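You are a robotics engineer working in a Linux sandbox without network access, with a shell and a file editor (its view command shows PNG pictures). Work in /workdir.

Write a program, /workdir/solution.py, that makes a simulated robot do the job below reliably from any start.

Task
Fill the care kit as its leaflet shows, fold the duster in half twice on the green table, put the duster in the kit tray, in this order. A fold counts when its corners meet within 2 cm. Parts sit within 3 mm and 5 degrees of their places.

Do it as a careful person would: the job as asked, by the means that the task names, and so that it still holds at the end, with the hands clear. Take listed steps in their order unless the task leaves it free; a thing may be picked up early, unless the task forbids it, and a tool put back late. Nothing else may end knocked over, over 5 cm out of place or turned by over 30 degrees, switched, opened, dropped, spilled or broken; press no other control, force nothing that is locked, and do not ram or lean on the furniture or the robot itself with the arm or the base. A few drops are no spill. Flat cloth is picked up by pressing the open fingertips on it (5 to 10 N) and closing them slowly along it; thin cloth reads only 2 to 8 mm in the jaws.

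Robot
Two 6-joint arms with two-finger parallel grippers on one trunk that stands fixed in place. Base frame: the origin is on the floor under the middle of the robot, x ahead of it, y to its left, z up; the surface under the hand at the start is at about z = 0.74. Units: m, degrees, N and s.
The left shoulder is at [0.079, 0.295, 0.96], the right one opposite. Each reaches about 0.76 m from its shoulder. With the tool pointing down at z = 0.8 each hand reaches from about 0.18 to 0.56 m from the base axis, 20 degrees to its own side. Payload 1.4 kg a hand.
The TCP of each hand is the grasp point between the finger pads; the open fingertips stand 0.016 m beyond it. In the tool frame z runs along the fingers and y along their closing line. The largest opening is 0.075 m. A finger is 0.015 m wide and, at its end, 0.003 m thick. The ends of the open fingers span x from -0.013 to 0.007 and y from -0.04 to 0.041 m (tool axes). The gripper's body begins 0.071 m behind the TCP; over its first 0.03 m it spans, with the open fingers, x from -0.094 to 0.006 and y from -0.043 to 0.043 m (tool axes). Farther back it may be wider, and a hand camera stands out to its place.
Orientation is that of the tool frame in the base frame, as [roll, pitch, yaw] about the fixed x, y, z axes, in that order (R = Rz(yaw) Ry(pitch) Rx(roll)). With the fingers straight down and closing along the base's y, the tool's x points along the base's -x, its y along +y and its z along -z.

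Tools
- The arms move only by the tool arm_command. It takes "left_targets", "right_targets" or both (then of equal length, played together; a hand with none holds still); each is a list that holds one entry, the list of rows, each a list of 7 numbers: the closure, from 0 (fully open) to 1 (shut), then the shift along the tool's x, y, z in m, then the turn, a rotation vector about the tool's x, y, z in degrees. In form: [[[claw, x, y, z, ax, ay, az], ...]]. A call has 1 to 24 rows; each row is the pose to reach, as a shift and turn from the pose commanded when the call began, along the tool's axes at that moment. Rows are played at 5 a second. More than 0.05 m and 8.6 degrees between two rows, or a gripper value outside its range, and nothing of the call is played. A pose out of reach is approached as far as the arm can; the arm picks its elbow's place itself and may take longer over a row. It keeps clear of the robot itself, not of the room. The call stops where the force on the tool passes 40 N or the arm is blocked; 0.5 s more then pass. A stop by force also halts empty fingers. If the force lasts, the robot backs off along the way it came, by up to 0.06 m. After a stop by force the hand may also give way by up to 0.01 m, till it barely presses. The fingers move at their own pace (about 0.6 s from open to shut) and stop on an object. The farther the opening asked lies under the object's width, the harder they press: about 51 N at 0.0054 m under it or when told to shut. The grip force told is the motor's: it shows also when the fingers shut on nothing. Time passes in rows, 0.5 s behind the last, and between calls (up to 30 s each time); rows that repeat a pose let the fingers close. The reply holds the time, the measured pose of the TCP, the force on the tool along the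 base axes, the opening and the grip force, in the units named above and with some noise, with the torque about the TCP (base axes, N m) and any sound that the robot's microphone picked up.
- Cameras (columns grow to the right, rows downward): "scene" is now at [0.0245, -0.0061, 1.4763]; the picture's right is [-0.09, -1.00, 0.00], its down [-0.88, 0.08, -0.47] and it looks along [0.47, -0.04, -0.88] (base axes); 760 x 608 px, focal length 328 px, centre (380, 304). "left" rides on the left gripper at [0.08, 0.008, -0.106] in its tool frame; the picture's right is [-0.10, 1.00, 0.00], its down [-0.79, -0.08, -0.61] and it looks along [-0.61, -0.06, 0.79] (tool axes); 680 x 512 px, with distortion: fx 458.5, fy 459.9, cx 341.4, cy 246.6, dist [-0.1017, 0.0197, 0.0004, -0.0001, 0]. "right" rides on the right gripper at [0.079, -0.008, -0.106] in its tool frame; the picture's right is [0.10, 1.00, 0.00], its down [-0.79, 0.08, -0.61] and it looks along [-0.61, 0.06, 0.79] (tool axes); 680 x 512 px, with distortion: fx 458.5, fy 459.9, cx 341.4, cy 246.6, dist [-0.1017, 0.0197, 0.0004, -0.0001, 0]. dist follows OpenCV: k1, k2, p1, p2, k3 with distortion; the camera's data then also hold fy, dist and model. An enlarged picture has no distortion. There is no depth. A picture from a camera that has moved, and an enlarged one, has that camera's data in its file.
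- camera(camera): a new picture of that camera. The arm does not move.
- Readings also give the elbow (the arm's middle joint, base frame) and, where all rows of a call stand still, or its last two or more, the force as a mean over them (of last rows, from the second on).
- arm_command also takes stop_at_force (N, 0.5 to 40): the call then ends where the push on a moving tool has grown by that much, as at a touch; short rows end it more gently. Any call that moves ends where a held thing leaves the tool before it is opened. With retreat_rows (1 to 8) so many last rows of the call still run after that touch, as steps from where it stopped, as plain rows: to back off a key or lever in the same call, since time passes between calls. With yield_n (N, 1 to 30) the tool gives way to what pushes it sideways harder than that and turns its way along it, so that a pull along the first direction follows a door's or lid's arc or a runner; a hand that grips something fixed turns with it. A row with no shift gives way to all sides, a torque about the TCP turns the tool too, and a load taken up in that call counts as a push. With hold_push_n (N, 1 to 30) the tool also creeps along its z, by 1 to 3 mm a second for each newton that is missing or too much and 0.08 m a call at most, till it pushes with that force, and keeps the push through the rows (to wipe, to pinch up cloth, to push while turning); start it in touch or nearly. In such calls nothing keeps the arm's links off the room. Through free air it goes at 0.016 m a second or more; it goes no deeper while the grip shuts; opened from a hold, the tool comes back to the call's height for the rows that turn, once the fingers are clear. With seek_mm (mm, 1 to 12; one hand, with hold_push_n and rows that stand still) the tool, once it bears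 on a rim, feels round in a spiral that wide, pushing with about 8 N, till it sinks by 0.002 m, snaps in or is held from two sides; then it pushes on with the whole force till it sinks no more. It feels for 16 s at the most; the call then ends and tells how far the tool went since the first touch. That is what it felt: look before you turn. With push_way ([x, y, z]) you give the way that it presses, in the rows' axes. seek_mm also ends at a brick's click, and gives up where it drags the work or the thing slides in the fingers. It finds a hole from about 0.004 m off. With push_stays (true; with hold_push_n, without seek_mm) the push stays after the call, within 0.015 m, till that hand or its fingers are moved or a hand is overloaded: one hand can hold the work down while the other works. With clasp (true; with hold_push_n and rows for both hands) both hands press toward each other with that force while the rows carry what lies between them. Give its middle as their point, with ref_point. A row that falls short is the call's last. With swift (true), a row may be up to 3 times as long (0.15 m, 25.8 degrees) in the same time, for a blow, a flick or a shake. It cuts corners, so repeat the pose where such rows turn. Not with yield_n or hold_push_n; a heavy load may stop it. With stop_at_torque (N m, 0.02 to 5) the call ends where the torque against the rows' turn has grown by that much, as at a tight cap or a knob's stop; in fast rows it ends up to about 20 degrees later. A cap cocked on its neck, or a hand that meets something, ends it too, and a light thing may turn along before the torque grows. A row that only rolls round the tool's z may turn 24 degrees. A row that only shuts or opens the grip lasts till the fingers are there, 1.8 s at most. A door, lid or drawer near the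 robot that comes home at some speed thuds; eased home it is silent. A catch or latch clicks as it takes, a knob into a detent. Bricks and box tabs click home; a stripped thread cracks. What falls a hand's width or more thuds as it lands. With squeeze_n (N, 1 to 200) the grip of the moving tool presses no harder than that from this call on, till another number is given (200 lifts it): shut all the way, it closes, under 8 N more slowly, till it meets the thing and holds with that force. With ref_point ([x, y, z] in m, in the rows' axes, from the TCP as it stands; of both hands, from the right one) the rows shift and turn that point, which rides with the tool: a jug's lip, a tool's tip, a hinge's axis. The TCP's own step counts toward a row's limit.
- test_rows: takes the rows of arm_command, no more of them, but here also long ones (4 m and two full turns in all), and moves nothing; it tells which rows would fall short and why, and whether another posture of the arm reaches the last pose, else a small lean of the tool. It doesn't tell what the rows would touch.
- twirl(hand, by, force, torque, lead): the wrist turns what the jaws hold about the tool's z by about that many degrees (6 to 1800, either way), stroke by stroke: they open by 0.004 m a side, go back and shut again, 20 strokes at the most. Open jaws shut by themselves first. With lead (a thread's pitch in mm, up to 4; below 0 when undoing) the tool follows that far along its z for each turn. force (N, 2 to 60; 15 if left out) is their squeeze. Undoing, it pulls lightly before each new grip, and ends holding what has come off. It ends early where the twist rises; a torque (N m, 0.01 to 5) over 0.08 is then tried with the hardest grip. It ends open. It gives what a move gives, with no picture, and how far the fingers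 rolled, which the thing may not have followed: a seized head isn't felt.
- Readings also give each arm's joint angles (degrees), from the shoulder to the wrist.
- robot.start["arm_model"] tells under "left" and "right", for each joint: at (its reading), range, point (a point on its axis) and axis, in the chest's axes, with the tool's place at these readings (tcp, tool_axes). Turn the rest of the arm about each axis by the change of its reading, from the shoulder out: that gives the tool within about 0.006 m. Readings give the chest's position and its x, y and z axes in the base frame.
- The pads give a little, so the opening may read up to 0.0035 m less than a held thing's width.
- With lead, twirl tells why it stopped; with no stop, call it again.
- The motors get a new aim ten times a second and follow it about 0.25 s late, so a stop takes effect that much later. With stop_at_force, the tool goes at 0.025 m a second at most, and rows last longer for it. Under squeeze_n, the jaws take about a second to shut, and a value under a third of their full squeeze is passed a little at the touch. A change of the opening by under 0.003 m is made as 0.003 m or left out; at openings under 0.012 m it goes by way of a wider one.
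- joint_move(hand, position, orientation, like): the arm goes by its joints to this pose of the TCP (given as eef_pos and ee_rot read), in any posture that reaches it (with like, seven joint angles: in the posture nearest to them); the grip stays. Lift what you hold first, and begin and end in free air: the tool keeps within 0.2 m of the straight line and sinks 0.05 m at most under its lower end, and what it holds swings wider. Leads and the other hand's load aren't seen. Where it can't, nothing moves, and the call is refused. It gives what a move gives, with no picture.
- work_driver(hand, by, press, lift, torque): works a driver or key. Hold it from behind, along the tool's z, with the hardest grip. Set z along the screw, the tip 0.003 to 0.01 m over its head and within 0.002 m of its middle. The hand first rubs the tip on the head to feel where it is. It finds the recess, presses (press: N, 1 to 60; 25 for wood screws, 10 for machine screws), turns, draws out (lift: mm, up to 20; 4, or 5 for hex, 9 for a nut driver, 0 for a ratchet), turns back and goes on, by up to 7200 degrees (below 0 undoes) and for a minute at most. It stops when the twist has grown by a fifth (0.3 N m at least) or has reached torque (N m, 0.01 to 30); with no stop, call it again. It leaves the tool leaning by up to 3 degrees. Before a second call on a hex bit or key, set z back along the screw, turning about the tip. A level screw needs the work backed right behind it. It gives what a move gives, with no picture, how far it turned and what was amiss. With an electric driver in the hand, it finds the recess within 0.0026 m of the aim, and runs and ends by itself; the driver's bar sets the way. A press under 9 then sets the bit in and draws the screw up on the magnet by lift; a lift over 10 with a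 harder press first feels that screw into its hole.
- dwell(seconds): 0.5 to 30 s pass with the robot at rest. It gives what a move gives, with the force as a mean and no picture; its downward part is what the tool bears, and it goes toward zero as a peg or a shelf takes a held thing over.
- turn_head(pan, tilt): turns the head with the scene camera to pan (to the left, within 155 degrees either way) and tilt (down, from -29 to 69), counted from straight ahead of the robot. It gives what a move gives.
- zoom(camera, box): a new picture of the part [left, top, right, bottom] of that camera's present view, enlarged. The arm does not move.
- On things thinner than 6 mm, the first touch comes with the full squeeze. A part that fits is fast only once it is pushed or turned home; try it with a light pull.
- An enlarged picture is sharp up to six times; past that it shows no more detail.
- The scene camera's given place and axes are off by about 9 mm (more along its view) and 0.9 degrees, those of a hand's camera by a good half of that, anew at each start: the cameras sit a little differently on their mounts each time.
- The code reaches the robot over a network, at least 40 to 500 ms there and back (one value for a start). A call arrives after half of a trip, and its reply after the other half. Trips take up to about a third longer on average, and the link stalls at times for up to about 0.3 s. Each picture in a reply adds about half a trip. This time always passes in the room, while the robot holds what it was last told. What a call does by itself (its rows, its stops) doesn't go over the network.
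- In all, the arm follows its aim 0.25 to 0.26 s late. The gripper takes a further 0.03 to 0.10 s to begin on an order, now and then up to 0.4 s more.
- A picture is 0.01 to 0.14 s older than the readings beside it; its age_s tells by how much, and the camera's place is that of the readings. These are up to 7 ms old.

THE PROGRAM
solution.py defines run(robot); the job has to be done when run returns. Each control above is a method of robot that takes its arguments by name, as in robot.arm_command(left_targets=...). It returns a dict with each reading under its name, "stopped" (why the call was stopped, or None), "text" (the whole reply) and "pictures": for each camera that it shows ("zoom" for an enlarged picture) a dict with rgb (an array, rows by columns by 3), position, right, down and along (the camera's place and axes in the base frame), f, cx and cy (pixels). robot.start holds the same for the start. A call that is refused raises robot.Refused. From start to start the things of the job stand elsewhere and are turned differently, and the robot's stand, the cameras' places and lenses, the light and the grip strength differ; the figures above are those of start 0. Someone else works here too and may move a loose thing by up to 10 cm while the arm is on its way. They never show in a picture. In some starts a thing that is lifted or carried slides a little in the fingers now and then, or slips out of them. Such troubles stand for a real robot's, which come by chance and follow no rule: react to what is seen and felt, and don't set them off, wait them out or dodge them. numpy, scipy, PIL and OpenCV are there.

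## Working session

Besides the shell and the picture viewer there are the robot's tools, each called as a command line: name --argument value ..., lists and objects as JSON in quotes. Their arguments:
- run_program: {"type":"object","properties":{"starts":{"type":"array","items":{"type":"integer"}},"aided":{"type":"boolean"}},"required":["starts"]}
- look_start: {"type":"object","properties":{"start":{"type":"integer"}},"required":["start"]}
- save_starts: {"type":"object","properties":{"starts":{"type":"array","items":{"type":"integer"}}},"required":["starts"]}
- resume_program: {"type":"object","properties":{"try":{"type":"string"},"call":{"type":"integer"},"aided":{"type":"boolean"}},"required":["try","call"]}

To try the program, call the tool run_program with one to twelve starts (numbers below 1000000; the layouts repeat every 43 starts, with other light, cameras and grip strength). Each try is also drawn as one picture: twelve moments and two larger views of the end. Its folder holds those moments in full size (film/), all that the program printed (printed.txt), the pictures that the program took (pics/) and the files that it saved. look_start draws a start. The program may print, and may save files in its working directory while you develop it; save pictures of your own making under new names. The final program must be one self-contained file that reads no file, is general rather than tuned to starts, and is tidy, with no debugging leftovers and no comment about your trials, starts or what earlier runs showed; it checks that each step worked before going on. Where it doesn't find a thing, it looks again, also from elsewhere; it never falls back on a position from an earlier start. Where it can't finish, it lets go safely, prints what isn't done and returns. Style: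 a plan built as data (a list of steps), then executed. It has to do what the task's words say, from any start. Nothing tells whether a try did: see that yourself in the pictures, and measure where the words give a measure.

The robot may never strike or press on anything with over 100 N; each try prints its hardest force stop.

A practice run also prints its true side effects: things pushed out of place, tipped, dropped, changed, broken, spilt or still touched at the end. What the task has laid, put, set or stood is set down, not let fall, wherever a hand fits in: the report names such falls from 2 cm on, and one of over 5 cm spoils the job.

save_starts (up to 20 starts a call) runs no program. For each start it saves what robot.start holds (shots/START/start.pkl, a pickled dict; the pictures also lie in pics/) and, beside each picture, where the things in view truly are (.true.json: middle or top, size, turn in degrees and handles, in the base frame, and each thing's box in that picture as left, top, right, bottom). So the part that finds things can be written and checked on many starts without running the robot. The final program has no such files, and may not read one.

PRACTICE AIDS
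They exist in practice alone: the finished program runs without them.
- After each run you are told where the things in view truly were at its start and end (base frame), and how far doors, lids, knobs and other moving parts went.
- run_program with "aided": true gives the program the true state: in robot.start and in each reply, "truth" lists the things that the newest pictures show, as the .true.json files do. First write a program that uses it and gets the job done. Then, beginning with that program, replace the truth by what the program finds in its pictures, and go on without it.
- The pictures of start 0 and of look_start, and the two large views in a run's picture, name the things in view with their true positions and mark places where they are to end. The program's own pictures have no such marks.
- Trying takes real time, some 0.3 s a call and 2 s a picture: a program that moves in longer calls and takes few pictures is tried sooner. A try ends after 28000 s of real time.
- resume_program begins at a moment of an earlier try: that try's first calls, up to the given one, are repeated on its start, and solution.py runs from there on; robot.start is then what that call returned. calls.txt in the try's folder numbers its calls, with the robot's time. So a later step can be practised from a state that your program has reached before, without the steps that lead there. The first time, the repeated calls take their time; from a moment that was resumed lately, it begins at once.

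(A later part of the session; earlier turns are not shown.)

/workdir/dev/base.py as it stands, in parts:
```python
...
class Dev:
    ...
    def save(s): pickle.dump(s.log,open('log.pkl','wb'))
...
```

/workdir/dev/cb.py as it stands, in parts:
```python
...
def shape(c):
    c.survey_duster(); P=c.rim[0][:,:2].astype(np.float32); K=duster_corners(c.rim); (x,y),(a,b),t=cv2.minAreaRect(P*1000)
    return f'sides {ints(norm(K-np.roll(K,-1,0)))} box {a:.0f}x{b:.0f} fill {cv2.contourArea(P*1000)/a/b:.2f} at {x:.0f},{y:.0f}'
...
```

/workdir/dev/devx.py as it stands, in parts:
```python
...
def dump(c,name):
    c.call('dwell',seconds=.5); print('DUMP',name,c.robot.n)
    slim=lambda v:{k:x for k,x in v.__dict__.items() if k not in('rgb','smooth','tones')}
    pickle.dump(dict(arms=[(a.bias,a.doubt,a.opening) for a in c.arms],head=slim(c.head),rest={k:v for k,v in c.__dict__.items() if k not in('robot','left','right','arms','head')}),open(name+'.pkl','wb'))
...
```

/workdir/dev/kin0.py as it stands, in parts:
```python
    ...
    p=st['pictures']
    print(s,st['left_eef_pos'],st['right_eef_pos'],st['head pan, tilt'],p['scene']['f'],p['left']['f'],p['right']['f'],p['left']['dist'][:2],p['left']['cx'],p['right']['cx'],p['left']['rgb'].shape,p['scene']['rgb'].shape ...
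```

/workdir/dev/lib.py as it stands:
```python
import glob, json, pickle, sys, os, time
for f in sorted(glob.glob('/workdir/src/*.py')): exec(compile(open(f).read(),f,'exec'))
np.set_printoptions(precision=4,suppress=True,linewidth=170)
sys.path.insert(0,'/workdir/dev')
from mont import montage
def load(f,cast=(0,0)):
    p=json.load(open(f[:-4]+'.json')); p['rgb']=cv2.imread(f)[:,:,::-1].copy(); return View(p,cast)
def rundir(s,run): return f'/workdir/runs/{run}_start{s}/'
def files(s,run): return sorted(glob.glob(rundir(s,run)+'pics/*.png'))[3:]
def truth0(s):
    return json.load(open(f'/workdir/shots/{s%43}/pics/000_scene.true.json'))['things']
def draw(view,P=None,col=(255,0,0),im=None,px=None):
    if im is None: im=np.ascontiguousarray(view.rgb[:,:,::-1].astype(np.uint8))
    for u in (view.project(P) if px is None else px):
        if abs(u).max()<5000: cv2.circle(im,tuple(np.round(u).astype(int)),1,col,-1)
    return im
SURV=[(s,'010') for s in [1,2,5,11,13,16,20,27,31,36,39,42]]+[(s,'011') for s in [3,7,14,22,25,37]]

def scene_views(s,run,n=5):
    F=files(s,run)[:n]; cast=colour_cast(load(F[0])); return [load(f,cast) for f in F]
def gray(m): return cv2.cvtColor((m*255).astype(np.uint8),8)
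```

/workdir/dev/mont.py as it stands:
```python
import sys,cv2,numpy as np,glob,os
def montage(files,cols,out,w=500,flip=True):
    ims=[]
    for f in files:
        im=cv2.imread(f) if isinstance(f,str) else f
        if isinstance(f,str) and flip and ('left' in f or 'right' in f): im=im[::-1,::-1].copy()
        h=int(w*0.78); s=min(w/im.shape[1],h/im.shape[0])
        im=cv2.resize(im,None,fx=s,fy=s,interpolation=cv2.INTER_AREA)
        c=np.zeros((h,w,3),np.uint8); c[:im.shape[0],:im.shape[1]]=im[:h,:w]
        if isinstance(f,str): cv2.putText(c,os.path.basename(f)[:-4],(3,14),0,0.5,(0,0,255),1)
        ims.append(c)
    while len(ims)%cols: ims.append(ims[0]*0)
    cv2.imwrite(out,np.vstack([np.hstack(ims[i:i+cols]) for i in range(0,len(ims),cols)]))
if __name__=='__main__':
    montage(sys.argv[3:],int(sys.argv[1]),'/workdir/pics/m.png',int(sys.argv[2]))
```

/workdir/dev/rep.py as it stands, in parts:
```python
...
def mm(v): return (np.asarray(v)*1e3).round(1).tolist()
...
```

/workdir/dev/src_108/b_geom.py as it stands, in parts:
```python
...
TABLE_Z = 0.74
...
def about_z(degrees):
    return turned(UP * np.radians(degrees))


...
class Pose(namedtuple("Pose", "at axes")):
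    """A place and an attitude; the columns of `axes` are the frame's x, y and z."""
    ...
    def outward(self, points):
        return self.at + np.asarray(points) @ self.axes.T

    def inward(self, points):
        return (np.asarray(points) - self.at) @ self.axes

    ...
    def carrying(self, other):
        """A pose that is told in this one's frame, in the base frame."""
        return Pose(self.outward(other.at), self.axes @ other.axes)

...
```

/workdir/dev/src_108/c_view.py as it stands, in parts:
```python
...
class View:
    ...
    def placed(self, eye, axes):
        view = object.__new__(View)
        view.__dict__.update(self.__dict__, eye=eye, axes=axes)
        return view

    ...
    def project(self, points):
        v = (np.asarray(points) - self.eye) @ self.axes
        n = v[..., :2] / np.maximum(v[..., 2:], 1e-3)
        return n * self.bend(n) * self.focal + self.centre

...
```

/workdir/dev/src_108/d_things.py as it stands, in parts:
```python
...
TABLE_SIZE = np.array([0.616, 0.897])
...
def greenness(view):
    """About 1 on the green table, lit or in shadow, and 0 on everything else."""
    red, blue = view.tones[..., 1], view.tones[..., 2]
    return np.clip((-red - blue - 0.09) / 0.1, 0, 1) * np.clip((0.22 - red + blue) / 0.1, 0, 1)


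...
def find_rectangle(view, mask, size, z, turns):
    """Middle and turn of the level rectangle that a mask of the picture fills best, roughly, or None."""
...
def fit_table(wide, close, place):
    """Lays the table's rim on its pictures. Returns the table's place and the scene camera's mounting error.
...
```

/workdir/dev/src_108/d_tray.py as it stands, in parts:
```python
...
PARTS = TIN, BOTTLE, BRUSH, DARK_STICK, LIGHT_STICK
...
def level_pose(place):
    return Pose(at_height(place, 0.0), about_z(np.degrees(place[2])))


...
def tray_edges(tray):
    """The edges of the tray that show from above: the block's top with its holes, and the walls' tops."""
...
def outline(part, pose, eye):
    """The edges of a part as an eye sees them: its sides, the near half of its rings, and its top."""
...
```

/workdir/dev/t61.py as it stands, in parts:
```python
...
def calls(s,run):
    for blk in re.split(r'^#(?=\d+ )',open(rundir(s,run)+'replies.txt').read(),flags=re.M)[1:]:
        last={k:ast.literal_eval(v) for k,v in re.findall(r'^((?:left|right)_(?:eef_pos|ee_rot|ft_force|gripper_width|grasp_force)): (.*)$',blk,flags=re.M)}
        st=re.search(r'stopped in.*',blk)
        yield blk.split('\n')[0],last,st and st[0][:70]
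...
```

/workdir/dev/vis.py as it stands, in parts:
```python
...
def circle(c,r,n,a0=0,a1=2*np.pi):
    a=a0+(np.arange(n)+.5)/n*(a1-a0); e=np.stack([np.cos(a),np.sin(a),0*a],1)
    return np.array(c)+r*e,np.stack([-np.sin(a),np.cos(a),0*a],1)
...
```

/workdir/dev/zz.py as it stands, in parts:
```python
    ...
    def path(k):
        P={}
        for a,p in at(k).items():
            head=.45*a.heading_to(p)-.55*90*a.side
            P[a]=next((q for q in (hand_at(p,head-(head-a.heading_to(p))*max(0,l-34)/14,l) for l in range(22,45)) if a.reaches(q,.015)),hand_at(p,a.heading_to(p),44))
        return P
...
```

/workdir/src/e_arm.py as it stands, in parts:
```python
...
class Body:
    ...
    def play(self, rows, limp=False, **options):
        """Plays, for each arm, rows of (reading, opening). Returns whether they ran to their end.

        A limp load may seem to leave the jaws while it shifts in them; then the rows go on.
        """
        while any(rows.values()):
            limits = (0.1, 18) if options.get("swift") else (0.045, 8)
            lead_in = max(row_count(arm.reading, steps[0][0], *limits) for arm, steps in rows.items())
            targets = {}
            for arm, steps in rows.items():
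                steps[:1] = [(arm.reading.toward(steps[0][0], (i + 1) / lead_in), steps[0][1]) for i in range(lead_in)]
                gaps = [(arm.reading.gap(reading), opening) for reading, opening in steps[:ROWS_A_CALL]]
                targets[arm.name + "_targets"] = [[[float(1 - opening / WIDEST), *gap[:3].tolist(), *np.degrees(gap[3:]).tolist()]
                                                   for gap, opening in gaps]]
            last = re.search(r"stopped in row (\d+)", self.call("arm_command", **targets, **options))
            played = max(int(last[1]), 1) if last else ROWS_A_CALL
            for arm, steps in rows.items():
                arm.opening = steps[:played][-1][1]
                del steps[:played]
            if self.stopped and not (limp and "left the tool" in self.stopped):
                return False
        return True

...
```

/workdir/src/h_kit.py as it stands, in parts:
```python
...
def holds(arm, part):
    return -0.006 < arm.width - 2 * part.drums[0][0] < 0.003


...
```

```bash
cd /workdir && cat dev/rep.py | cut -c1-250; cat > dev/ov.py <<'E'
exec(open('/workdir/dev/rep.py').read())
import sys
# ov.py run start:name:index ... -> overlay of the held part and the tray on the hand pictures
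def overlay(run,s,name,i,scale=2):
    K=[k for k in pickle.load(open(rundir(s,run)+'keep.pkl','rb')) if k['load'] and name in k['load'][0] and k['arm']=='right']; F=files(s,run)
    k=K[i]; nxt=K[min(len(K)-1,i+1)]
    v=load(F[k['pic']-1]).placed(k['eye'],k['axes']); part=[p for p in PARTS if name in p.name][0]
    P=Pose(*k['tool']).carrying(Pose(*nxt['load'][1]))
    im=cv2.resize(v.rgb.astype(np.uint8),None,fx=scale,fy=scale,interpolation=cv2.INTER_CUBIC)
    for pts,col in ((tray_edges(k['tray'])[0],(255,0,0)),(outline(part,P,v.eye)[0],(0,255,255))):
        for p in (v.project(pts)+.5)*scale-.5: cv2.circle(im,(int(round(p[0]*8)),int(round(p[1]*8))),12,col,-1,cv2.LINE_AA,3)
    c=((v.project(P.at)+.5)*scale).astype(int); x0=np.clip(c[0]-380,0,im.shape[1]-760); y0=np.clip(c[1]-380,0,im.shape[0]-600)
    return im[y0:y0+600,x0:x0+760]
if __name__=='__main__':
    ims=[overlay(sys.argv[1],int(a.split(':')[0]),a.split(':')[1],int(a.split(':')[2])) for a in sys.argv[2:]]
    if len(ims)%2: ims.append(ims[0]*0)
    Image.fromarray(np.vstack([np.hstack(ims[i:i+2]) for i in range(0,len(ims),2)])).save('/workdir/pics/m.png')
E
python3 dev/ov.py 110 54:brush:2 44:dark:2 59:tin:2 54:light:3
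```

```text
exec(open('/workdir/dev/lib.py').read())
import ast
def mm(v): return (np.asarray(v)*1e3).round(1).tolist()
def entries(s,run):
    d=rundir(s,run); F=files(s,run); last=None
    for blk in re.split(r'^#\d+ ',open(d+'replies.txt').read(),flags=re.M)[1:]:
        name=blk.split()[0]
        if name in('camera','zoom'):
            if not F: return
            yield re.search(r"'camera': '(\w+)'",blk)[1],F.pop(0),last
        else:
            last={k:ast.literal_eval(v) for k,v in re.findall(r'^((?:left|right)_(?:eef_pos|ee_rot|ft_force|gripper_width|grasp_force)): (.*)$',blk,flags=re.M)}
def offline_cell(s,last):
    S=pickle.load(open(f'/workdir/dev/cal/{s}.pkl','rb')); c=Cell(type('R',(),dict(start=last))); c.__dict__.update(S['rest']); c.head=object.__new__(View); c.head.__dict__.update(S['head'])
    for a,(b,d,o) in zip(c.arms,S['arms']): a.bias,a.doubt,a.opening=b,d,o
    return cTraceback (most recent call last):
  File "/workdir/dev/ov.py", line 17, in <module>
    Image.fromarray(np.vstack([np.hstack(ims[i:i+2]) for i in range(0,len(ims),2)])).save('/workdir/pics/m.png')
    ^^^^^
NameError: name 'Image' is not defined. Did you mean: 'ndimage'?
```

```bash
cd /workdir && sed -i 's/^import sys$/import sys\nfrom PIL import Image/' dev/ov.py && python3 dev/ov.py 110 54:brush:2 44:dark:2 59:tin:2 54:light:3; cat dev/lib.py | cut -c1-200
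```

```text
import glob, json, pickle, sys, os, time
for f in sorted(glob.glob('/workdir/src/*.py')): exec(compile(open(f).read(),f,'exec'))
np.set_printoptions(precision=4,suppress=True,linewidth=170)
sys.path.insert(0,'/workdir/dev')
from mont import montage
def load(f,cast=(0,0)):
    p=json.load(open(f[:-4]+'.json')); p['rgb']=cv2.imread(f)[:,:,::-1].copy(); return View(p,cast)
def rundir(s,run): return f'/workdir/runs/{run}_start{s}/'
def files(s,run): return sorted(glob.glob(rundir(s,run)+'pics/*.png'))[3:]
def truth0(s):
    return json.load(open(f'/workdir/shots/{s%43}/pics/000_scene.true.json'))['things']
def draw(view,P=None,col=(255,0,0),im=None,px=None):
    if im is None: im=np.ascontiguousarray(view.rgb[:,:,::-1].astype(np.uint8))
    for u in (view.project(P) if px is None else px):
        if abs(u).max()<5000: cv2.circle(im,tuple(np.round(u).astype(int)),1,col,-1)
    return im
SURV=[(s,'010') for s in [1,2,5,11,13,16,20,27,31,36,39,42]]+[(s,'011') for s in [3,7,14,22,25,37]]

def scene_views(s,run,n=5):
    F=files(s,run)[:n]; cast=colour_cast(load(F[0])); return [load(f,cast) for f in F]
def gray(m): return cv2.cvtColor((m*255).astype(np.uint8),8)
```

View /workdir/pics/m.png

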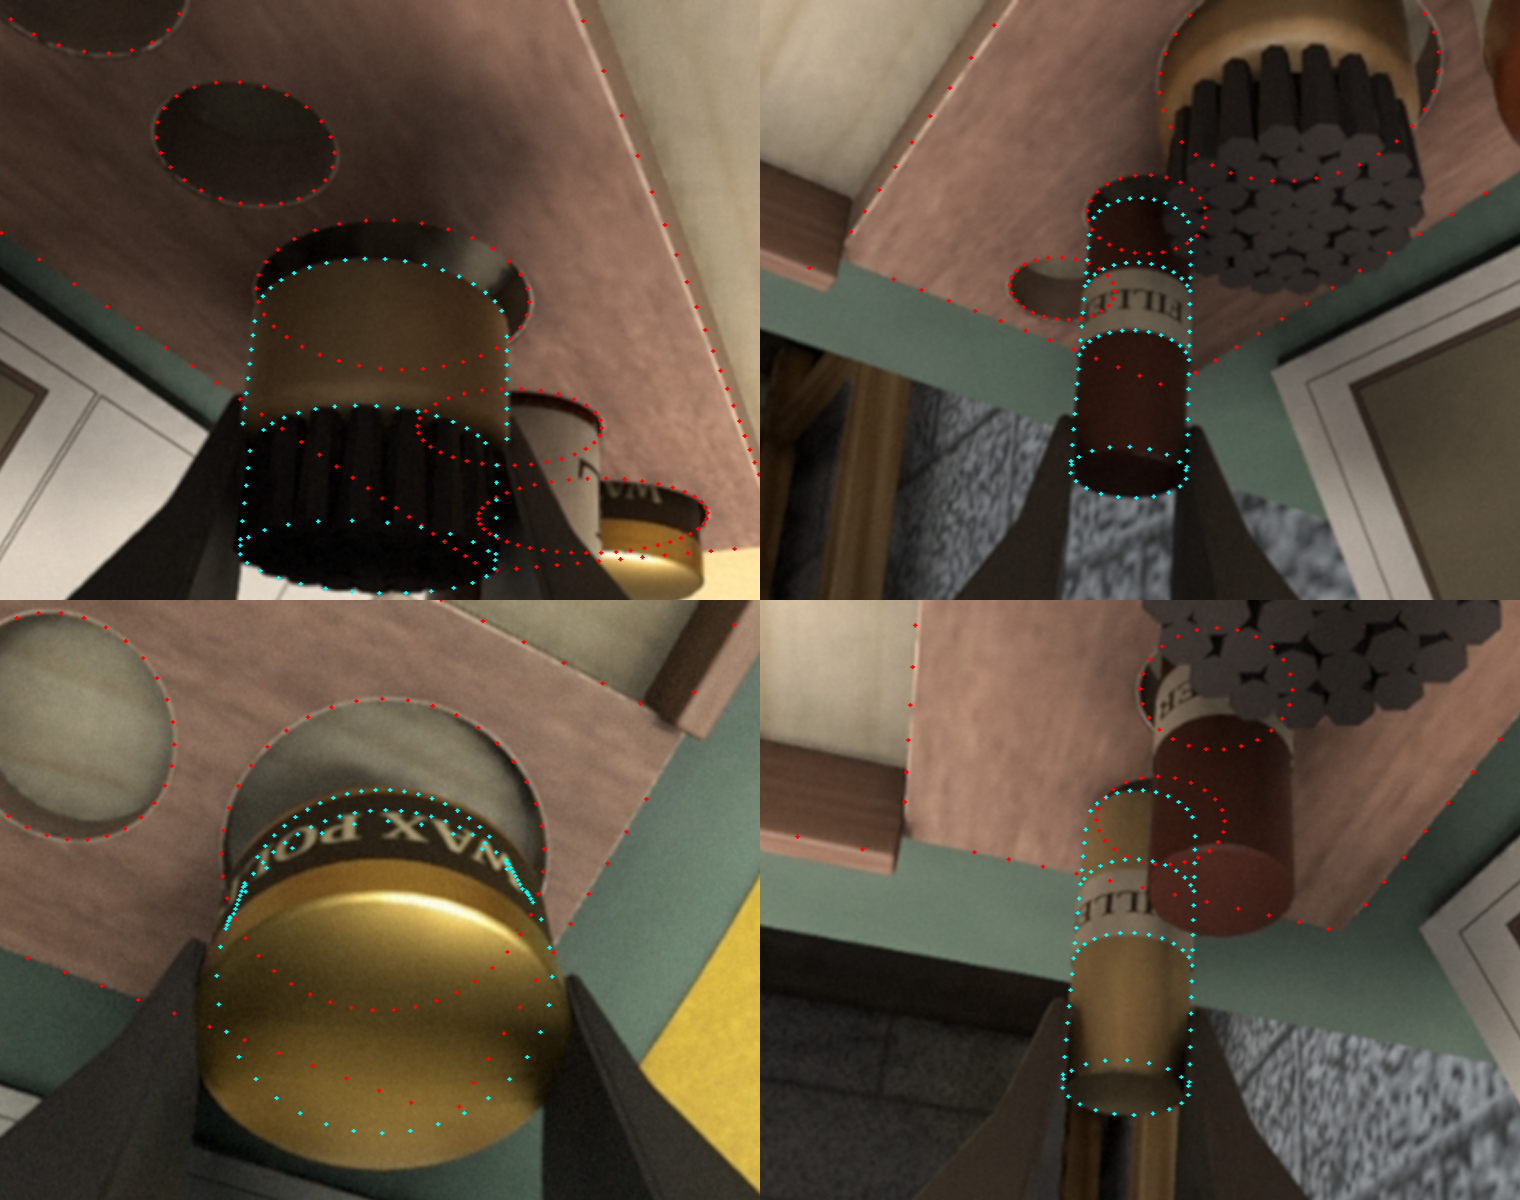

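```bash
cd /workdir && sed -n '/STEP calibrate the right/,/STEP seat the polish/p' runs/110_start59/log.txt | grep -v 'match\|learn' | cut -c1-140 | head -50; ls runs/110_start59/pics | head -8; ls -d runs/06[0-4]_*
```

```text
STEP calibrate the right arm 64
   find polish tin [488.6, -157.7, 745.0] 0.56 0.35
   sits polish tin [-9.9, 4.0, 0.0]
   find polish tin [403.9, 346.8, 740.0] 0.86 0.66
   find oil bottle [568.2, 292.6, 740.0] 0.84 0.6
   find buffing brush [593.2, 211.6, 740.0] 0.88 0.53
   find dark filler stick [239.5, 366.9, 740.0] 0.93 0.63
   find light filler stick [345.1, 278.5, 740.0] 0.84 0.52
  grasp left polish tin Grasp(turn=0, lean=9, tips=0.014) 12.0
   find polish tin [404.0, 346.0, 740.0] 0.65 0.69
  confirm ([0.0, -0.8, 0.0], ('err', [-0.1, -1.2, 0.0], 0))
   find polish tin [404.5, 345.8, 740.0] 0.85 0.64
  confirm ([0.5, -0.2, 0.0], ('err', [0.5, -1.4, 0.0], 0))
  gripped [-0.3, 0.4, 0.3] 54.8 38.0 None
  carried 15.0 54.8
  rough [0.0, 0.0, 1.0] 0.0 0.47
  hold [-0.1, -0.1, 1.0] [0.1 0. ] 0.92
  foot ('err', [-1.6, -0.2, 0.9], 1)
  stood [0.4, -0.3, -0.0] None
  grasp right polish tin Grasp(turn=0, lean=9, tips=0.014) 12.0
  grasp right polish tin Grasp(turn=0, lean=9, tips=0.014) 12.0
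   find polish tin [378.5, 5.6, 741.0] 0.73 0.62
  confirm ([2.6, 1.2, 0.0], ('err', [-0.8, 0.2, 0.0], 0))
   find polish tin [379.2, 5.4, 741.0] 0.91 0.68
  confirm ([0.8, -0.2, 0.0], ('err', [-0.0, 0.0, 0.0], 0))
  gripped [3.4, 2.9, -0.1] 54.8 38.1 None
  carried 25.0 54.8
  rough [0.0, -1.0, -11.0] -16.0 0.25
  hold [1.1, 0.5, -13.6] [  0.1 -18.6] 0.56
  foot ('err', [8.1, 3.3, -10.5], 0)
  carried 25.0 54.8
  rough [0.0, 1.0, -4.0] 0.0 0.33
  hold [1.6, 0.2, -2.8] [0.1 0.1] 0.51
  foot ('err', [11.3, 4.2, 1.7], 12)
  rough [0.0, 1.0, -5.0] 0.0 0.33
  hold [2.0, 0.7, -6.0] [0.1 0.4] 0.57
  foot ('err', [-2.7, 0.9, -11.1], 12)
  over [2.9, 2.3, -2.3]
  over [-8.6, -2.3, 2.5]
  over [5.6, 2.2, 0.4]
  down [-21.4, -6.6, 5.8] [-3.1 -0.5 -0.7] stopped in row 3 (right hand): the force on the tool changed by as much as was asked; the command
  rough [0.0, -1.0, -2.0] -16.0 0.44
  hold [0.8, -1.7, -4.0] [ -0.3 -15.2] 0.69
  foot ('err', [11.0, 2.4, -11.3], 16)
  rough [0.0, -1.0, 0.0] 0.0 0.61
  hold [0.8, -0.8, -0.5] [-0.1  0.1] 0.67
  foot ('err', [11.2, 2.9, -11.2], 16)
  over [4.2, -0.3, -1.6]
  over [14.1, 1.9, -1.3]
  over [15.3, 2.4, -0.7]
000_left.json
000_left.png
000_right.json
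000_right.png
000_scene.json
000_scene.png
005_scene.json
005_scene.png
runs/060_start0
runs/060_start11
runs/060_start14
runs/060_start30
runs/060_start33
runs/060_start8
runs/061_start0
runs/061_start30
runs/061_start8
runs/062_start0
runs/062_start11
runs/062_start14
runs/062_start30
runs/062_start33
runs/062_start8
runs/063_start0
runs/063_start11
runs/063_start14
runs/063_start30
runs/063_start33
runs/063_start8
runs/064_start0
runs/064_start10
runs/064_start14
runs/064_start28
runs/064_start29
runs/064_start8
```

```bash
cd /workdir && cat > dev/hs.py <<'E'
exec(open('/workdir/dev/rep.py').read())
import builtins
_p=builtins.print
def print(*a): pass
def sequences(run,s):
    d=rundir(s,run); K=pickle.load(open(d+'keep.pkl','rb')); F=files(s,run)
    errs=[ast.literal_eval(l[7:]) for l in open(d+'log.txt') if l.startswith('  foot')]
    if run=='110' or run>'110':
        V=scene_views(s,run); place=find_rectangle(V[0],greenness(V[0]),TABLE_SIZE,TABLE_Z,20); table=fit_table(V[0],V[1:],place)[0]
    else:
        g=sorted(glob.glob(f'/workdir/dev/cal/{s}.pkl')); table=pickle.load(open(g[0],'rb'))['rest']['table']
    true_tray=np.r_[(about_z(np.degrees(table[2]))@[-.105,-.266,0])[:2]+table[:2],table[2]]
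    L=[(i,k) for i,k in enumerate(K) if k['load']]; out=[]; seq=[]
    if len(L)!=len(errs): _p('mismatch',run,s,len(L),len(errs)); return []
    for n,((i,k),e) in enumerate(zip(L,errs)):
        nxt=K[i+1] if i+1<len(K) and K[i+1]['load'] and K[i+1]['load'][0]==k['load'][0] else None
        k=dict(k,file=F[k['pic']-1],true=None,tilt=e and e[2])
        if nxt and e and k['ok']:
            est=Pose(*k['tool']).outward(nxt['load'][1][0]); true=est-np.array(e[1])/1e3
            k['old']=Pose(*nxt['load'][1]); k['trayerr']=k['tray']-true_tray
            k['true']=Pose(*k['tool']).inward(level_pose(k['tray']).outward(level_pose(true_tray).inward(true)))
        seq.append(k)
        if nxt is None: out.append(seq); seq=[]
    return [q for q in out if q[0]['arm']=='right' and len(q)>1]
if __name__=='__main__':
    ALL=[]
    for run,S in (('110',(44,48,54,59,70,85)),('063',(0,8,11,14,30,33)),('062',(0,8,11,14,30,33))):
        for s in S:
            try: Q=sequences(run,s)
            except Exception as e: _p(run,s,repr(e)); continue
            for q in Q:
                ALL.append((run,s,q)); k=q[0]
                if k['true'] is None: continue
                H=Pose(*k['load'][1]); lean=np.degrees(np.arccos(-H.axes[2,2]))
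                _p(run,s,k['load'][0][:6],'lean',round(lean),'tray',mm(k['trayerr'][:2]),'prior',mm(-H.inward(k['true'])),'old',*[mm((j['old'].at-j['true'])@H.axes) for j in q[:3] if j['true'] is not None])
    pickle.dump([(r,s,[{a:(tuple(b) if a=='old' else b) for a,b in k.items()} for k in q]) for r,s,q in ALL],open('/workdir/dev/holds.pkl','wb'))
E
python3 dev/hs.py | sed 's/, /,/g' | sort -k3,3 -s | cut -c1-130
```

```text
063 0 IndexError('list index out of range')
063 8 IndexError('list index out of range')
063 11 IndexError('list index out of range')
063 14 IndexError('list index out of range')
063 30 IndexError('list index out of range')
063 33 IndexError('list index out of range')
062 0 IndexError('list index out of range')
062 8 IndexError('list index out of range')
062 11 IndexError('list index out of range')
062 14 IndexError('list index out of range')
062 30 IndexError('list index out of range')
062 33 IndexError('list index out of range')
110 44 buffin lean 36 tray [0.3,1.3] prior [0.3,-0.2,1.4] old [2.7,-0.2,-0.3] [2.2,0.3,-0.2]
110 48 buffin lean 33 tray [0.1,1.3] prior [0.7,0.3,0.3] old [2.1,0.3,-0.3] [3.2,0.4,-0.5]
110 54 buffin lean 32 tray [0.5,1.3] prior [1.0,0.5,-0.0] old [2.7,0.4,-0.9] [3.0,0.8,-0.8] [3.0,0.5,0.1]
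110 59 buffin lean 9 tray [5.5,4.5] prior [-0.8,-8.2,-0.4] old [0.9,-6.7,-1.6] [-0.0,-6.7,-0.5]
110 70 buffin lean 38 tray [0.4,1.5] prior [1.9,-0.7,1.0] old [3.9,0.1,-0.3] [2.7,0.8,-0.0] [2.5,0.1,0.2]
110 85 buffin lean 42 tray [-0.3,1.0] prior [1.5,-0.9,1.3] old [3.1,-0.6,0.3] [1.7,0.1,0.4]
110 44 dark f lean 29 tray [0.3,1.3] prior [-2.1,1.3,1.2] old [1.5,1.4,0.0] [2.2,0.7,0.0] [2.0,0.5,-0.3]
110 48 dark f lean 21 tray [0.2,1.3] prior [0.5,-1.3,1.2] old [1.2,0.2,-1.4] [2.3,0.2,-0.4]
110 54 dark f lean 27 tray [0.6,1.3] prior [-0.5,0.2,1.4] old [2.4,1.0,-0.6] [2.5,0.4,-1.0] [3.7,-0.1,-0.3]
110 70 dark f lean 30 tray [0.5,1.4] prior [-0.1,1.6,2.3] old [1.9,0.6,-0.9] [1.4,0.1,-0.6] [2.5,0.9,-0.8]
110 70 dark f lean 30 tray [0.7,1.5] prior [-0.3,1.5,1.0] old [1.4,1.1,-0.5] [1.8,0.4,-0.8] [1.9,0.2,-1.0]
110 85 dark f lean 44 tray [-0.2,1.0] prior [-0.3,0.2,1.0] old [2.6,0.3,-0.4] [1.4,0.5,-0.6]
110 48 light  lean 27 tray [0.2,1.3] prior [-1.9,-0.5,1.9] old [0.1,0.2,-0.0] [0.2,-0.6,0.4]
110 54 light  lean 33 tray [0.6,1.3] prior [-5.4,-0.9,1.1] old [-0.8,-0.1,2.4] [-2.0,-0.7,2.5] [-0.3,-0.6,1.2]
110 54 light  lean 33 tray [0.9,0.9] prior [-3.2,-0.0,0.8] old [0.3,0.1,0.6] [0.2,-0.2,1.1]
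110 70 light  lean 33 tray [0.7,1.5] prior [-1.3,0.6,2.6] old [0.0,-0.3,0.7] [0.8,-0.6,0.1]
110 85 light  lean 54 tray [-0.2,1.0] prior [-0.2,-0.8,0.4] old [3.5,-0.7,-0.1] [1.3,0.5,0.2] [-0.6,-0.1,-0.0]
110 44 oil bo lean 21 tray [0.2,1.3] prior [0.1,-0.3,0.8] old [2.4,-0.4,-1.1] [1.9,-0.0,-0.8]
110 48 oil bo lean 15 tray [0.1,1.3] prior [0.2,-0.5,1.0] old [1.9,-0.7,-2.2] [1.6,-0.7,-1.6]
110 54 oil bo lean 21 tray [0.5,1.3] prior [-1.5,-0.2,2.0] old [0.9,0.3,-0.5] [1.0,0.2,-0.7]
110 59 oil bo lean 12 tray [5.4,4.5] prior [-7.7,0.3,0.2] old [-5.7,0.6,-2.2] [-5.3,1.3,-2.5]
110 70 oil bo lean 21 tray [0.4,1.5] prior [1.0,0.4,1.8] old [2.7,0.4,-0.8] [1.2,0.2,-0.7]
110 85 oil bo lean 36 tray [-0.3,1.1] prior [1.3,-0.0,1.0] old [1.4,-0.1,0.4] [0.8,-0.6,-0.2]
110 44 polish lean 21 tray [0.2,1.3] prior [0.4,-0.3,1.5] old [1.6,-0.4,1.0] [0.8,-0.2,1.6] [-0.9,-1.2,2.9]
110 48 polish lean 15 tray [0.1,1.3] prior [0.2,-0.5,2.0] old [0.6,-0.4,1.2] [-0.2,-0.8,2.1] [-0.2,-0.9,1.7]
110 54 polish lean 18 tray [0.5,1.4] prior [0.2,-0.4,0.7] old [1.2,-0.0,0.9] [0.5,-0.5,1.9]
110 59 polish lean 10 tray [-1.4,0.7] prior [-5.1,-0.9,2.0] old [9.9,-0.4,-10.4] [1.6,0.6,-11.0]
110 70 polish lean 18 tray [0.3,1.5] prior [-0.0,0.4,1.6] old [1.0,-0.0,1.0] [0.1,-1.0,2.5]
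110 85 polish lean 39 tray [-0.4,1.1] prior [1.7,-1.0,0.9] old [1.0,-0.6,1.2] [0.7,-0.9,2.0]
```

```bash
cd /workdir && python3 - <<'E'
exec(open('/workdir/dev/lib.py').read())
F=files(44,'110'); print([os.path.basename(F[i]) for i in range(100,110)])
os.system('python3 dev/mont.py 2 700 '+' '.join([F[103],F[105]]))
E
grep -h '^  seek' runs/110_start*/log.txt | cut -c1-170; grep -n -A12 '^#9[0-9] arm' runs/110_start59/replies.txt | grep 'arm_comm\|right_eef\|right_gripper_w' | head -0; awk '/^#/{h=$0} /^right_eef_pos/{p=$0} /^right_gripper_width/{print h, p, $2} /right hand out/{print}' runs/110_start59/replies.txt | sed -n '/^#9[0-9] /,/^#106 /p' | cut -c1-170 | sed 's/_targets//; s/arm_command//; s/right_eef_pos//'
```

```text
['380_right.png', '388_right.png', '391_right.png', '397_right.png', '404_zoom.png', '405_zoom.png', '406_scene.png', '407_zoom.png', '408_zoom.png', '409_zoom.png']
  seek [0.8, -1.7, -12.9] [0.6 1.2 2.2] stopped in row 3 (right hand): it sank and bears again, or is held from two sides; the commanded pose is now the measured one
  seek [1.6, -0.2, -13.4] [-0.2 -1.1  1.8] stopped in row 3 (right hand): it sank and bears again, or is held from two sides; the commanded pose is now the measured one
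  seek [3.8, -0.8, -2.5] [-1.9  0.7 -1.9] stopped in row 3 (right hand): it sank and bears again, or is held from two sides; the commanded pose is now the measured one
  seek [0.6, -4.3, -0.0] [ 7.7 -1.6  4.8] None
  seek [9.2, 3.0, -22.4] [-5.6 -2.7 -0.1] stopped in row 3 (right hand): it sank and bears again, or is held from two sides; the commanded pose is now the measured one
  seek [-0.8, 3.0, -11.8] [0.6 0.  0.7] stopped in row 3 (right hand): it sank and bears again, or is held from two sides; the commanded pose is now the measured one
  seek [-0.4, 0.5, -3.0] [ 4.6 -2.9  5.5] None
  seek [4.1, -4.5, -4.0] [ 5.7 -1.3  4.4] None
  seek [1.8, -2.0, -13.3] [1.6 1.2 2.7] stopped in row 3 (right hand): it sank and bears again, or is held from two sides; the commanded pose is now the measured one
  seek [-4.5, 4.1, -14.2] [ 1.5 -0.5  0.9] stopped in row 3 (right hand): it sank and bears again, or is held from two sides; the commanded pose is now the measured one
#90  {'right': 1} : [0.1281, -0.5653, 0.9819] 0.0749
#91  {'right': 15, 'swift': True} : [0.3498, 0.0033, 0.8895] 0.0749
#92 dwell {'seconds': 0.5} : [0.3499, 0.0034, 0.8897] 0.0749
#94  {'right': 4} : [0.3601, 0.0124, 0.8096] 0.0749
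#95 dwell {'seconds': 0.5} : [0.36, 0.0122, 0.8095] 0.0749
#97  {'right': 2} : [0.3661, 0.0161, 0.8045] 0.069
#98  {'right': 2} : [0.3664, 0.0184, 0.7841] 0.069
#99  {'right': 1} : [0.366, 0.0175, 0.7754] 0.069
#100  {'right': 1, 'squeeze_n': 40} : [0.3695, 0.0205, 0.7753] 0.0548
#101  {'right': 3} : [0.3667, 0.017, 0.7954] 0.0548
#102  {'right': 8} : [0.4337, -0.1485, 0.8169] 0.0548
#103 dwell {'seconds': 0.5} : [0.4338, -0.1485, 0.817] 0.0548
#105  {'right': 2} : [0.4343, -0.1487, 0.8249] 0.0548
#106  {'right': 4} : [0.4824, -0.1569, 0.8284] 0.0548
```

View /workdir/pics/m.png

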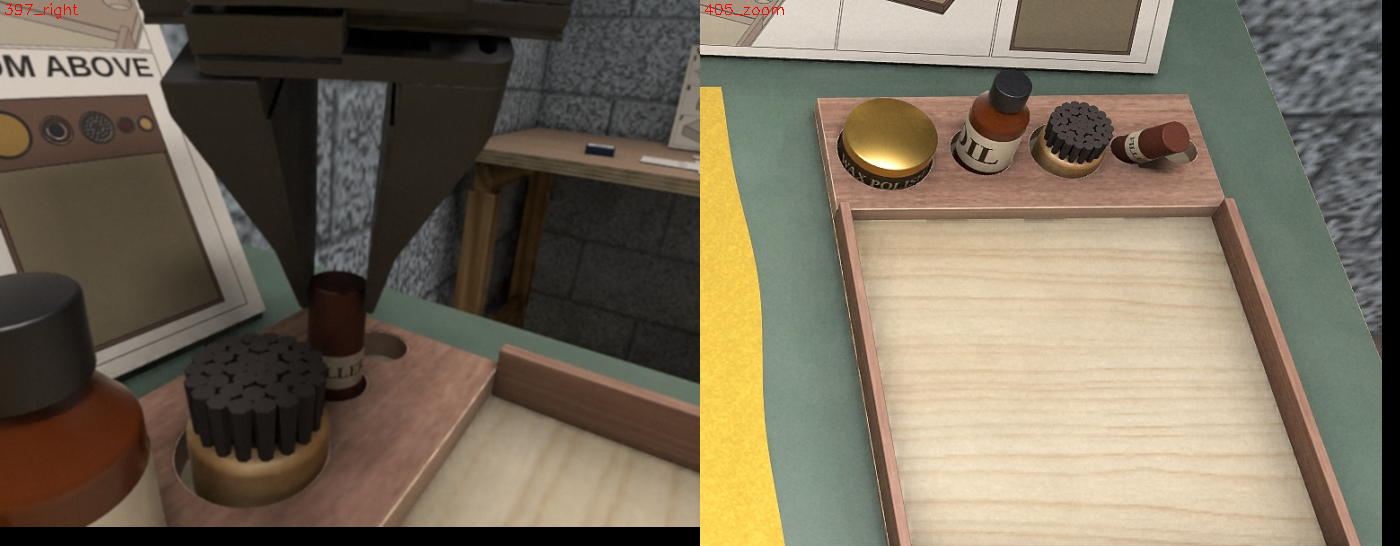

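```bash
cd /workdir && cat > tr.sh <<'E'
#!/bin/sh
# tr.sh run start from to [hand]
H=${5:-right}
awk -v H=$H '/^#/{h=$0; if($2=="camera"||$2=="zoom") print $1,$2} $1==H"_eef_pos:"{p=$2 $3 $4} $1==H"_ee_rot:"{r=$2 $3 $4} $1==H"_ft_force:"{f=$2 $3 $4} $1==H"_gripper_width:"{print h, p, r, f, $2} /out of reach|^stopped/{print "     " substr($0,1,110)}' /workdir/runs/$1_start$2/replies.txt | sed -n "/^#$3 /,/^#$4 /p" | sed "s/_targets//; s/arm_command //; s/'//g; s/, push_way[^}]*//; s/; the commanded.*//" | cut -c1-170
E
chmod +x tr.sh; ./tr.sh 110 44 393 403; echo; sed -n '/STEP seat the dark/,/Trouble/p' runs/110_start54/log.txt | grep -v 'match\|learn\|find' | sed 's/stopped in.*/STOP/' | cut -c1-120 | head -32
```

```text
#393 zoom
#394 zoom
#395 {left: 12, swift: True} [0.1345,-0.5558,0.9807] [-178.6,-3.3,106.2] [-0.8,1.4,-0.6] 0.0327
#396 dwell {seconds: 0.5} [0.1346,-0.5558,0.9807] [-178.6,-3.3,106.2] [-0.4,0.7,-0.1] 0.0327
#397 camera
#398 {left: 12, swift: True} [0.1345,-0.5558,0.9807] [-178.6,-3.4,106.2] [-0.1,0.5,0.1] 0.0327
#399 {left: 12, swift: True} [0.1346,-0.5558,0.9807] [-178.6,-3.4,106.2] [-0.5,0.6,-0.3] 0.0327
#400 dwell {seconds: 0.5} [0.1346,-0.5558,0.9807] [-178.6,-3.4,106.2] [-0.8,0.9,0.2] 0.0327
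#401 camera
#402 {left: 12, swift: True} [0.1347,-0.5557,0.9807] [-178.6,-3.4,106.2] [-0.4,0.1,0.3] 0.0327
#403 {left: 13, swift: True} [0.1345,-0.5557,0.9807] [-178.6,-3.4,106.2] [0.1,1.0,-0.5] 0.0327

STEP seat the dark filler stick 326
   sits light filler stick False
  grasp left light filler stick Grasp(turn=0, lean=9, tips=0.028) 12.0
  confirm ([0.1, 0.1, 0.0], ('err', [0.7, 0.3, 0.0], 0))
  confirm ([0.0, 0.2, 0.0], ('err', [0.7, 0.6, 0.0], 0))
  gripped [1.4, 0.7, -0.3] 17.8 33.6 None
  carried 15.0 17.8
  rough [0.0, 0.0, 1.0] -4.0 0.26
  hold [0.9, -0.2, 0.3] [ 0.1 -2.2] 0.84
  foot ('err', [1.7, 0.1, -0.6], 0)
  stood [0.9, -0.9, 0.9] None
  grasp right light filler stick Grasp(turn=-60, lean=33, tips=0.037) 7.3
  grasp right light filler stick Grasp(turn=0, lean=33, tips=0.037) 11.2
  confirm ([-1.7, 0.1, 0.0], ('err', [-0.2, -0.3, 0.0], 0))
  confirm ([-0.4, -0.2, 0.0], ('err', [-0.6, -0.6, 0.0], 0))
  gripped [0.1, 0.8, -1.6] 17.8 37.2 None
  carried 30.0 17.8
  rough [0.0, 1.0, 2.0] -4.0 0.34
  hold [0.4, 0.8, 1.2] [ 0.1 -4.8] 0.77
  foot ('err', [0.4, 2.1, 2.4], 1)
  carried 20.0 17.8
  rough [0.0, 0.0, 1.0] 0.0 0.12
  hold [0.4, 0.2, 0.4] [0.1 1.2] 0.42
  foot ('err', [-0.3, 3.0, 2.7], 4)
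  rough [0.0, 0.0, 0.0] 0.0 0.17
  hold [1.4, 0.3, -1.5] [0.  0.1] 0.57
  foot ('err', [0.0, 1.5, 1.2], 4)
  over [-4.6, -0.5, 2.2]
  over [-7.2, 0.3, 1.7]
  over [-10.7, 1.6, -3.5]
  down [-5.1, -1.0, 0.6] [-0.7 -0.1  0.6] STOP
  rough [0.0, 0.0, 1.0] 0.0 0.14
```

```bash
cd /workdir && grep -n "seek_mm" runs/110_start44/replies.txt runs/110_start54/replies.txt runs/110_start85/replies.txt | cut -c1-60; n=$(grep "seek_mm" runs/110_start44/replies.txt | head -1 | cut -c2-4); ./tr.sh 110 44 $((n-3)) $((n+8)); echo; ./tr.sh 110 54 366 381
```

```text
runs/110_start44/replies.txt:5810:#354 arm_command {'right_t
runs/110_start54/replies.txt:5256:#316 arm_command {'right_t
runs/110_start54/replies.txt:6787:#402 arm_command {'right_t
runs/110_start54/replies.txt:6997:#414 arm_command {'right_t
runs/110_start85/replies.txt:6428:#387 arm_command {'right_t
#351 camera
#352 {right: 1} [0.5907,-0.3987,0.8156] [-175.9,27.9,122.7] [0.1,0.5,-0.1] 0.0178
#353 {right: 6, stop_at_force: 7} [0.5903,-0.3978,0.811] [-175.8,27.9,122.9] [4.7,0.0,3.3] 0.0178
     stopped in row 5 (right hand): the force on the tool changed by as much as was asked
#354 {right: 3, hold_push_n: 4, seek_mm: 6} [0.5916,-0.3996,0.799] [-175.6,28.3,122.9] [0.6,1.2,2.2] 0.0178
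     stopped in row 3 (right hand): it sank and bears again, or is held from two sides
#355 dwell {seconds: 0.5} [0.5917,-0.3996,0.799] [-175.6,28.3,122.9] [-0.2,0.3,2.1] 0.0178
#356 camera
#357 {right: 2, stop_at_force: 10} [0.5861,-0.3996,0.7972] [-173.3,21.8,123.7] [6.5,-0.8,-0.8] 0.0178
#358 {right: 1, squeeze_n: 200} [0.5927,-0.4006,0.8029] [-175.1,23.1,123.0] [-0.7,0.4,0.9] 0.0246
#359 {right: 5} [0.5816,-0.3985,0.8414] [-175.4,23.3,123.0] [-4.3,0.7,-0.9] 0.0246
#360 {right: 1, squeeze_n: 200} [0.5795,-0.3972,0.8404] [-174.7,22.6,123.3] [0.1,-0.7,-1.0] 0.0327
#361 {right: 4} [0.5685,-0.3965,0.8769] [-174.9,22.8,123.1] [-2.8,-0.4,-2.0] 0.0327
#362 {right: 12, swift: True} [0.1342,-0.5574,0.9847] [-178.4,-3.6,106.4] [-0.9,2.3,-1.3] 0.0327

#366 camera
#367 {right: 3} [0.5353,-0.4882,0.83] [176.3,32.1,96.9] [-1.7,1.1,0.2] 0.0178
#368 {right: 4} [0.5956,-0.4838,0.8312] [175.4,32.5,96.2] [-7.3,1.2,0.2] 0.0178
#369 {right: 2, stop_at_force: 15} [0.6003,-0.4905,0.8219] [175.4,28.7,95.7] [-3.8,1.2,2.5] 0.0178
#370 dwell {seconds: 0.5} [0.5944,-0.4888,0.8145] [177.1,27.9,96.7] [5.2,-1.0,-0.1] 0.0178
#371 camera
#372 {right: 1} [0.5983,-0.4887,0.8166] [176.8,28.0,96.7] [-1.5,0.0,-0.1] 0.0178
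#373 dwell {seconds: 0.5} [0.5979,-0.4889,0.8166] [176.9,28.0,96.7] [1.0,-1.4,-1.5] 0.0178
#374 camera
#375 {right: 1} [0.5979,-0.4889,0.8166] [176.9,28.0,96.7] [1.7,-0.5,-0.7] 0.0178
     right hand out of reach, approached as far as the arm can: row 1 (row 1: the arm cant take that pose from thi
#376 {right: 1} [0.5958,-0.4883,0.816] [177.5,27.7,97.0] [0.7,-0.3,-1.2] 0.0178
     right hand out of reach, approached as far as the arm can: row 1 (row 1: the arm cant take that pose from thi
#377 {right: 1} [0.593,-0.4873,0.8106] [178.4,27.3,97.3] [0.2,-0.5,-1.6] 0.0178
     right hand out of reach, approached as far as the arm can: row 1 (row 1: the arm cant take that pose from thi
#378 {right: 2} [0.5965,-0.488,0.8153] [177.3,27.7,96.9] [0.4,-0.5,-1.4] 0.0178
     right hand out of reach, approached as far as the arm can: row 1 (row 1: the arm cant take that pose from thi
#379 {right: 5, stop_at_force: 7} [0.5976,-0.4893,0.815] [177.2,28.1,96.9] [-0.7,-0.1,0.6] 0.0178
     stopped in row 4 (right hand): the force on the tool changed by as much as was asked
#380 {right: 1} [0.5979,-0.4891,0.8152] [177.2,28.1,96.9] [-0.6,0.5,0.6] 0.0178
     right hand out of reach, approached as far as the arm can: row 1 (row 1: the arm cant take that pose from thi
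#381 dwell {seconds: 0.5} [0.5978,-0.489,0.8151] [177.2,28.1,97.0] [-0.6,0.0,1.6] 0.0178
```

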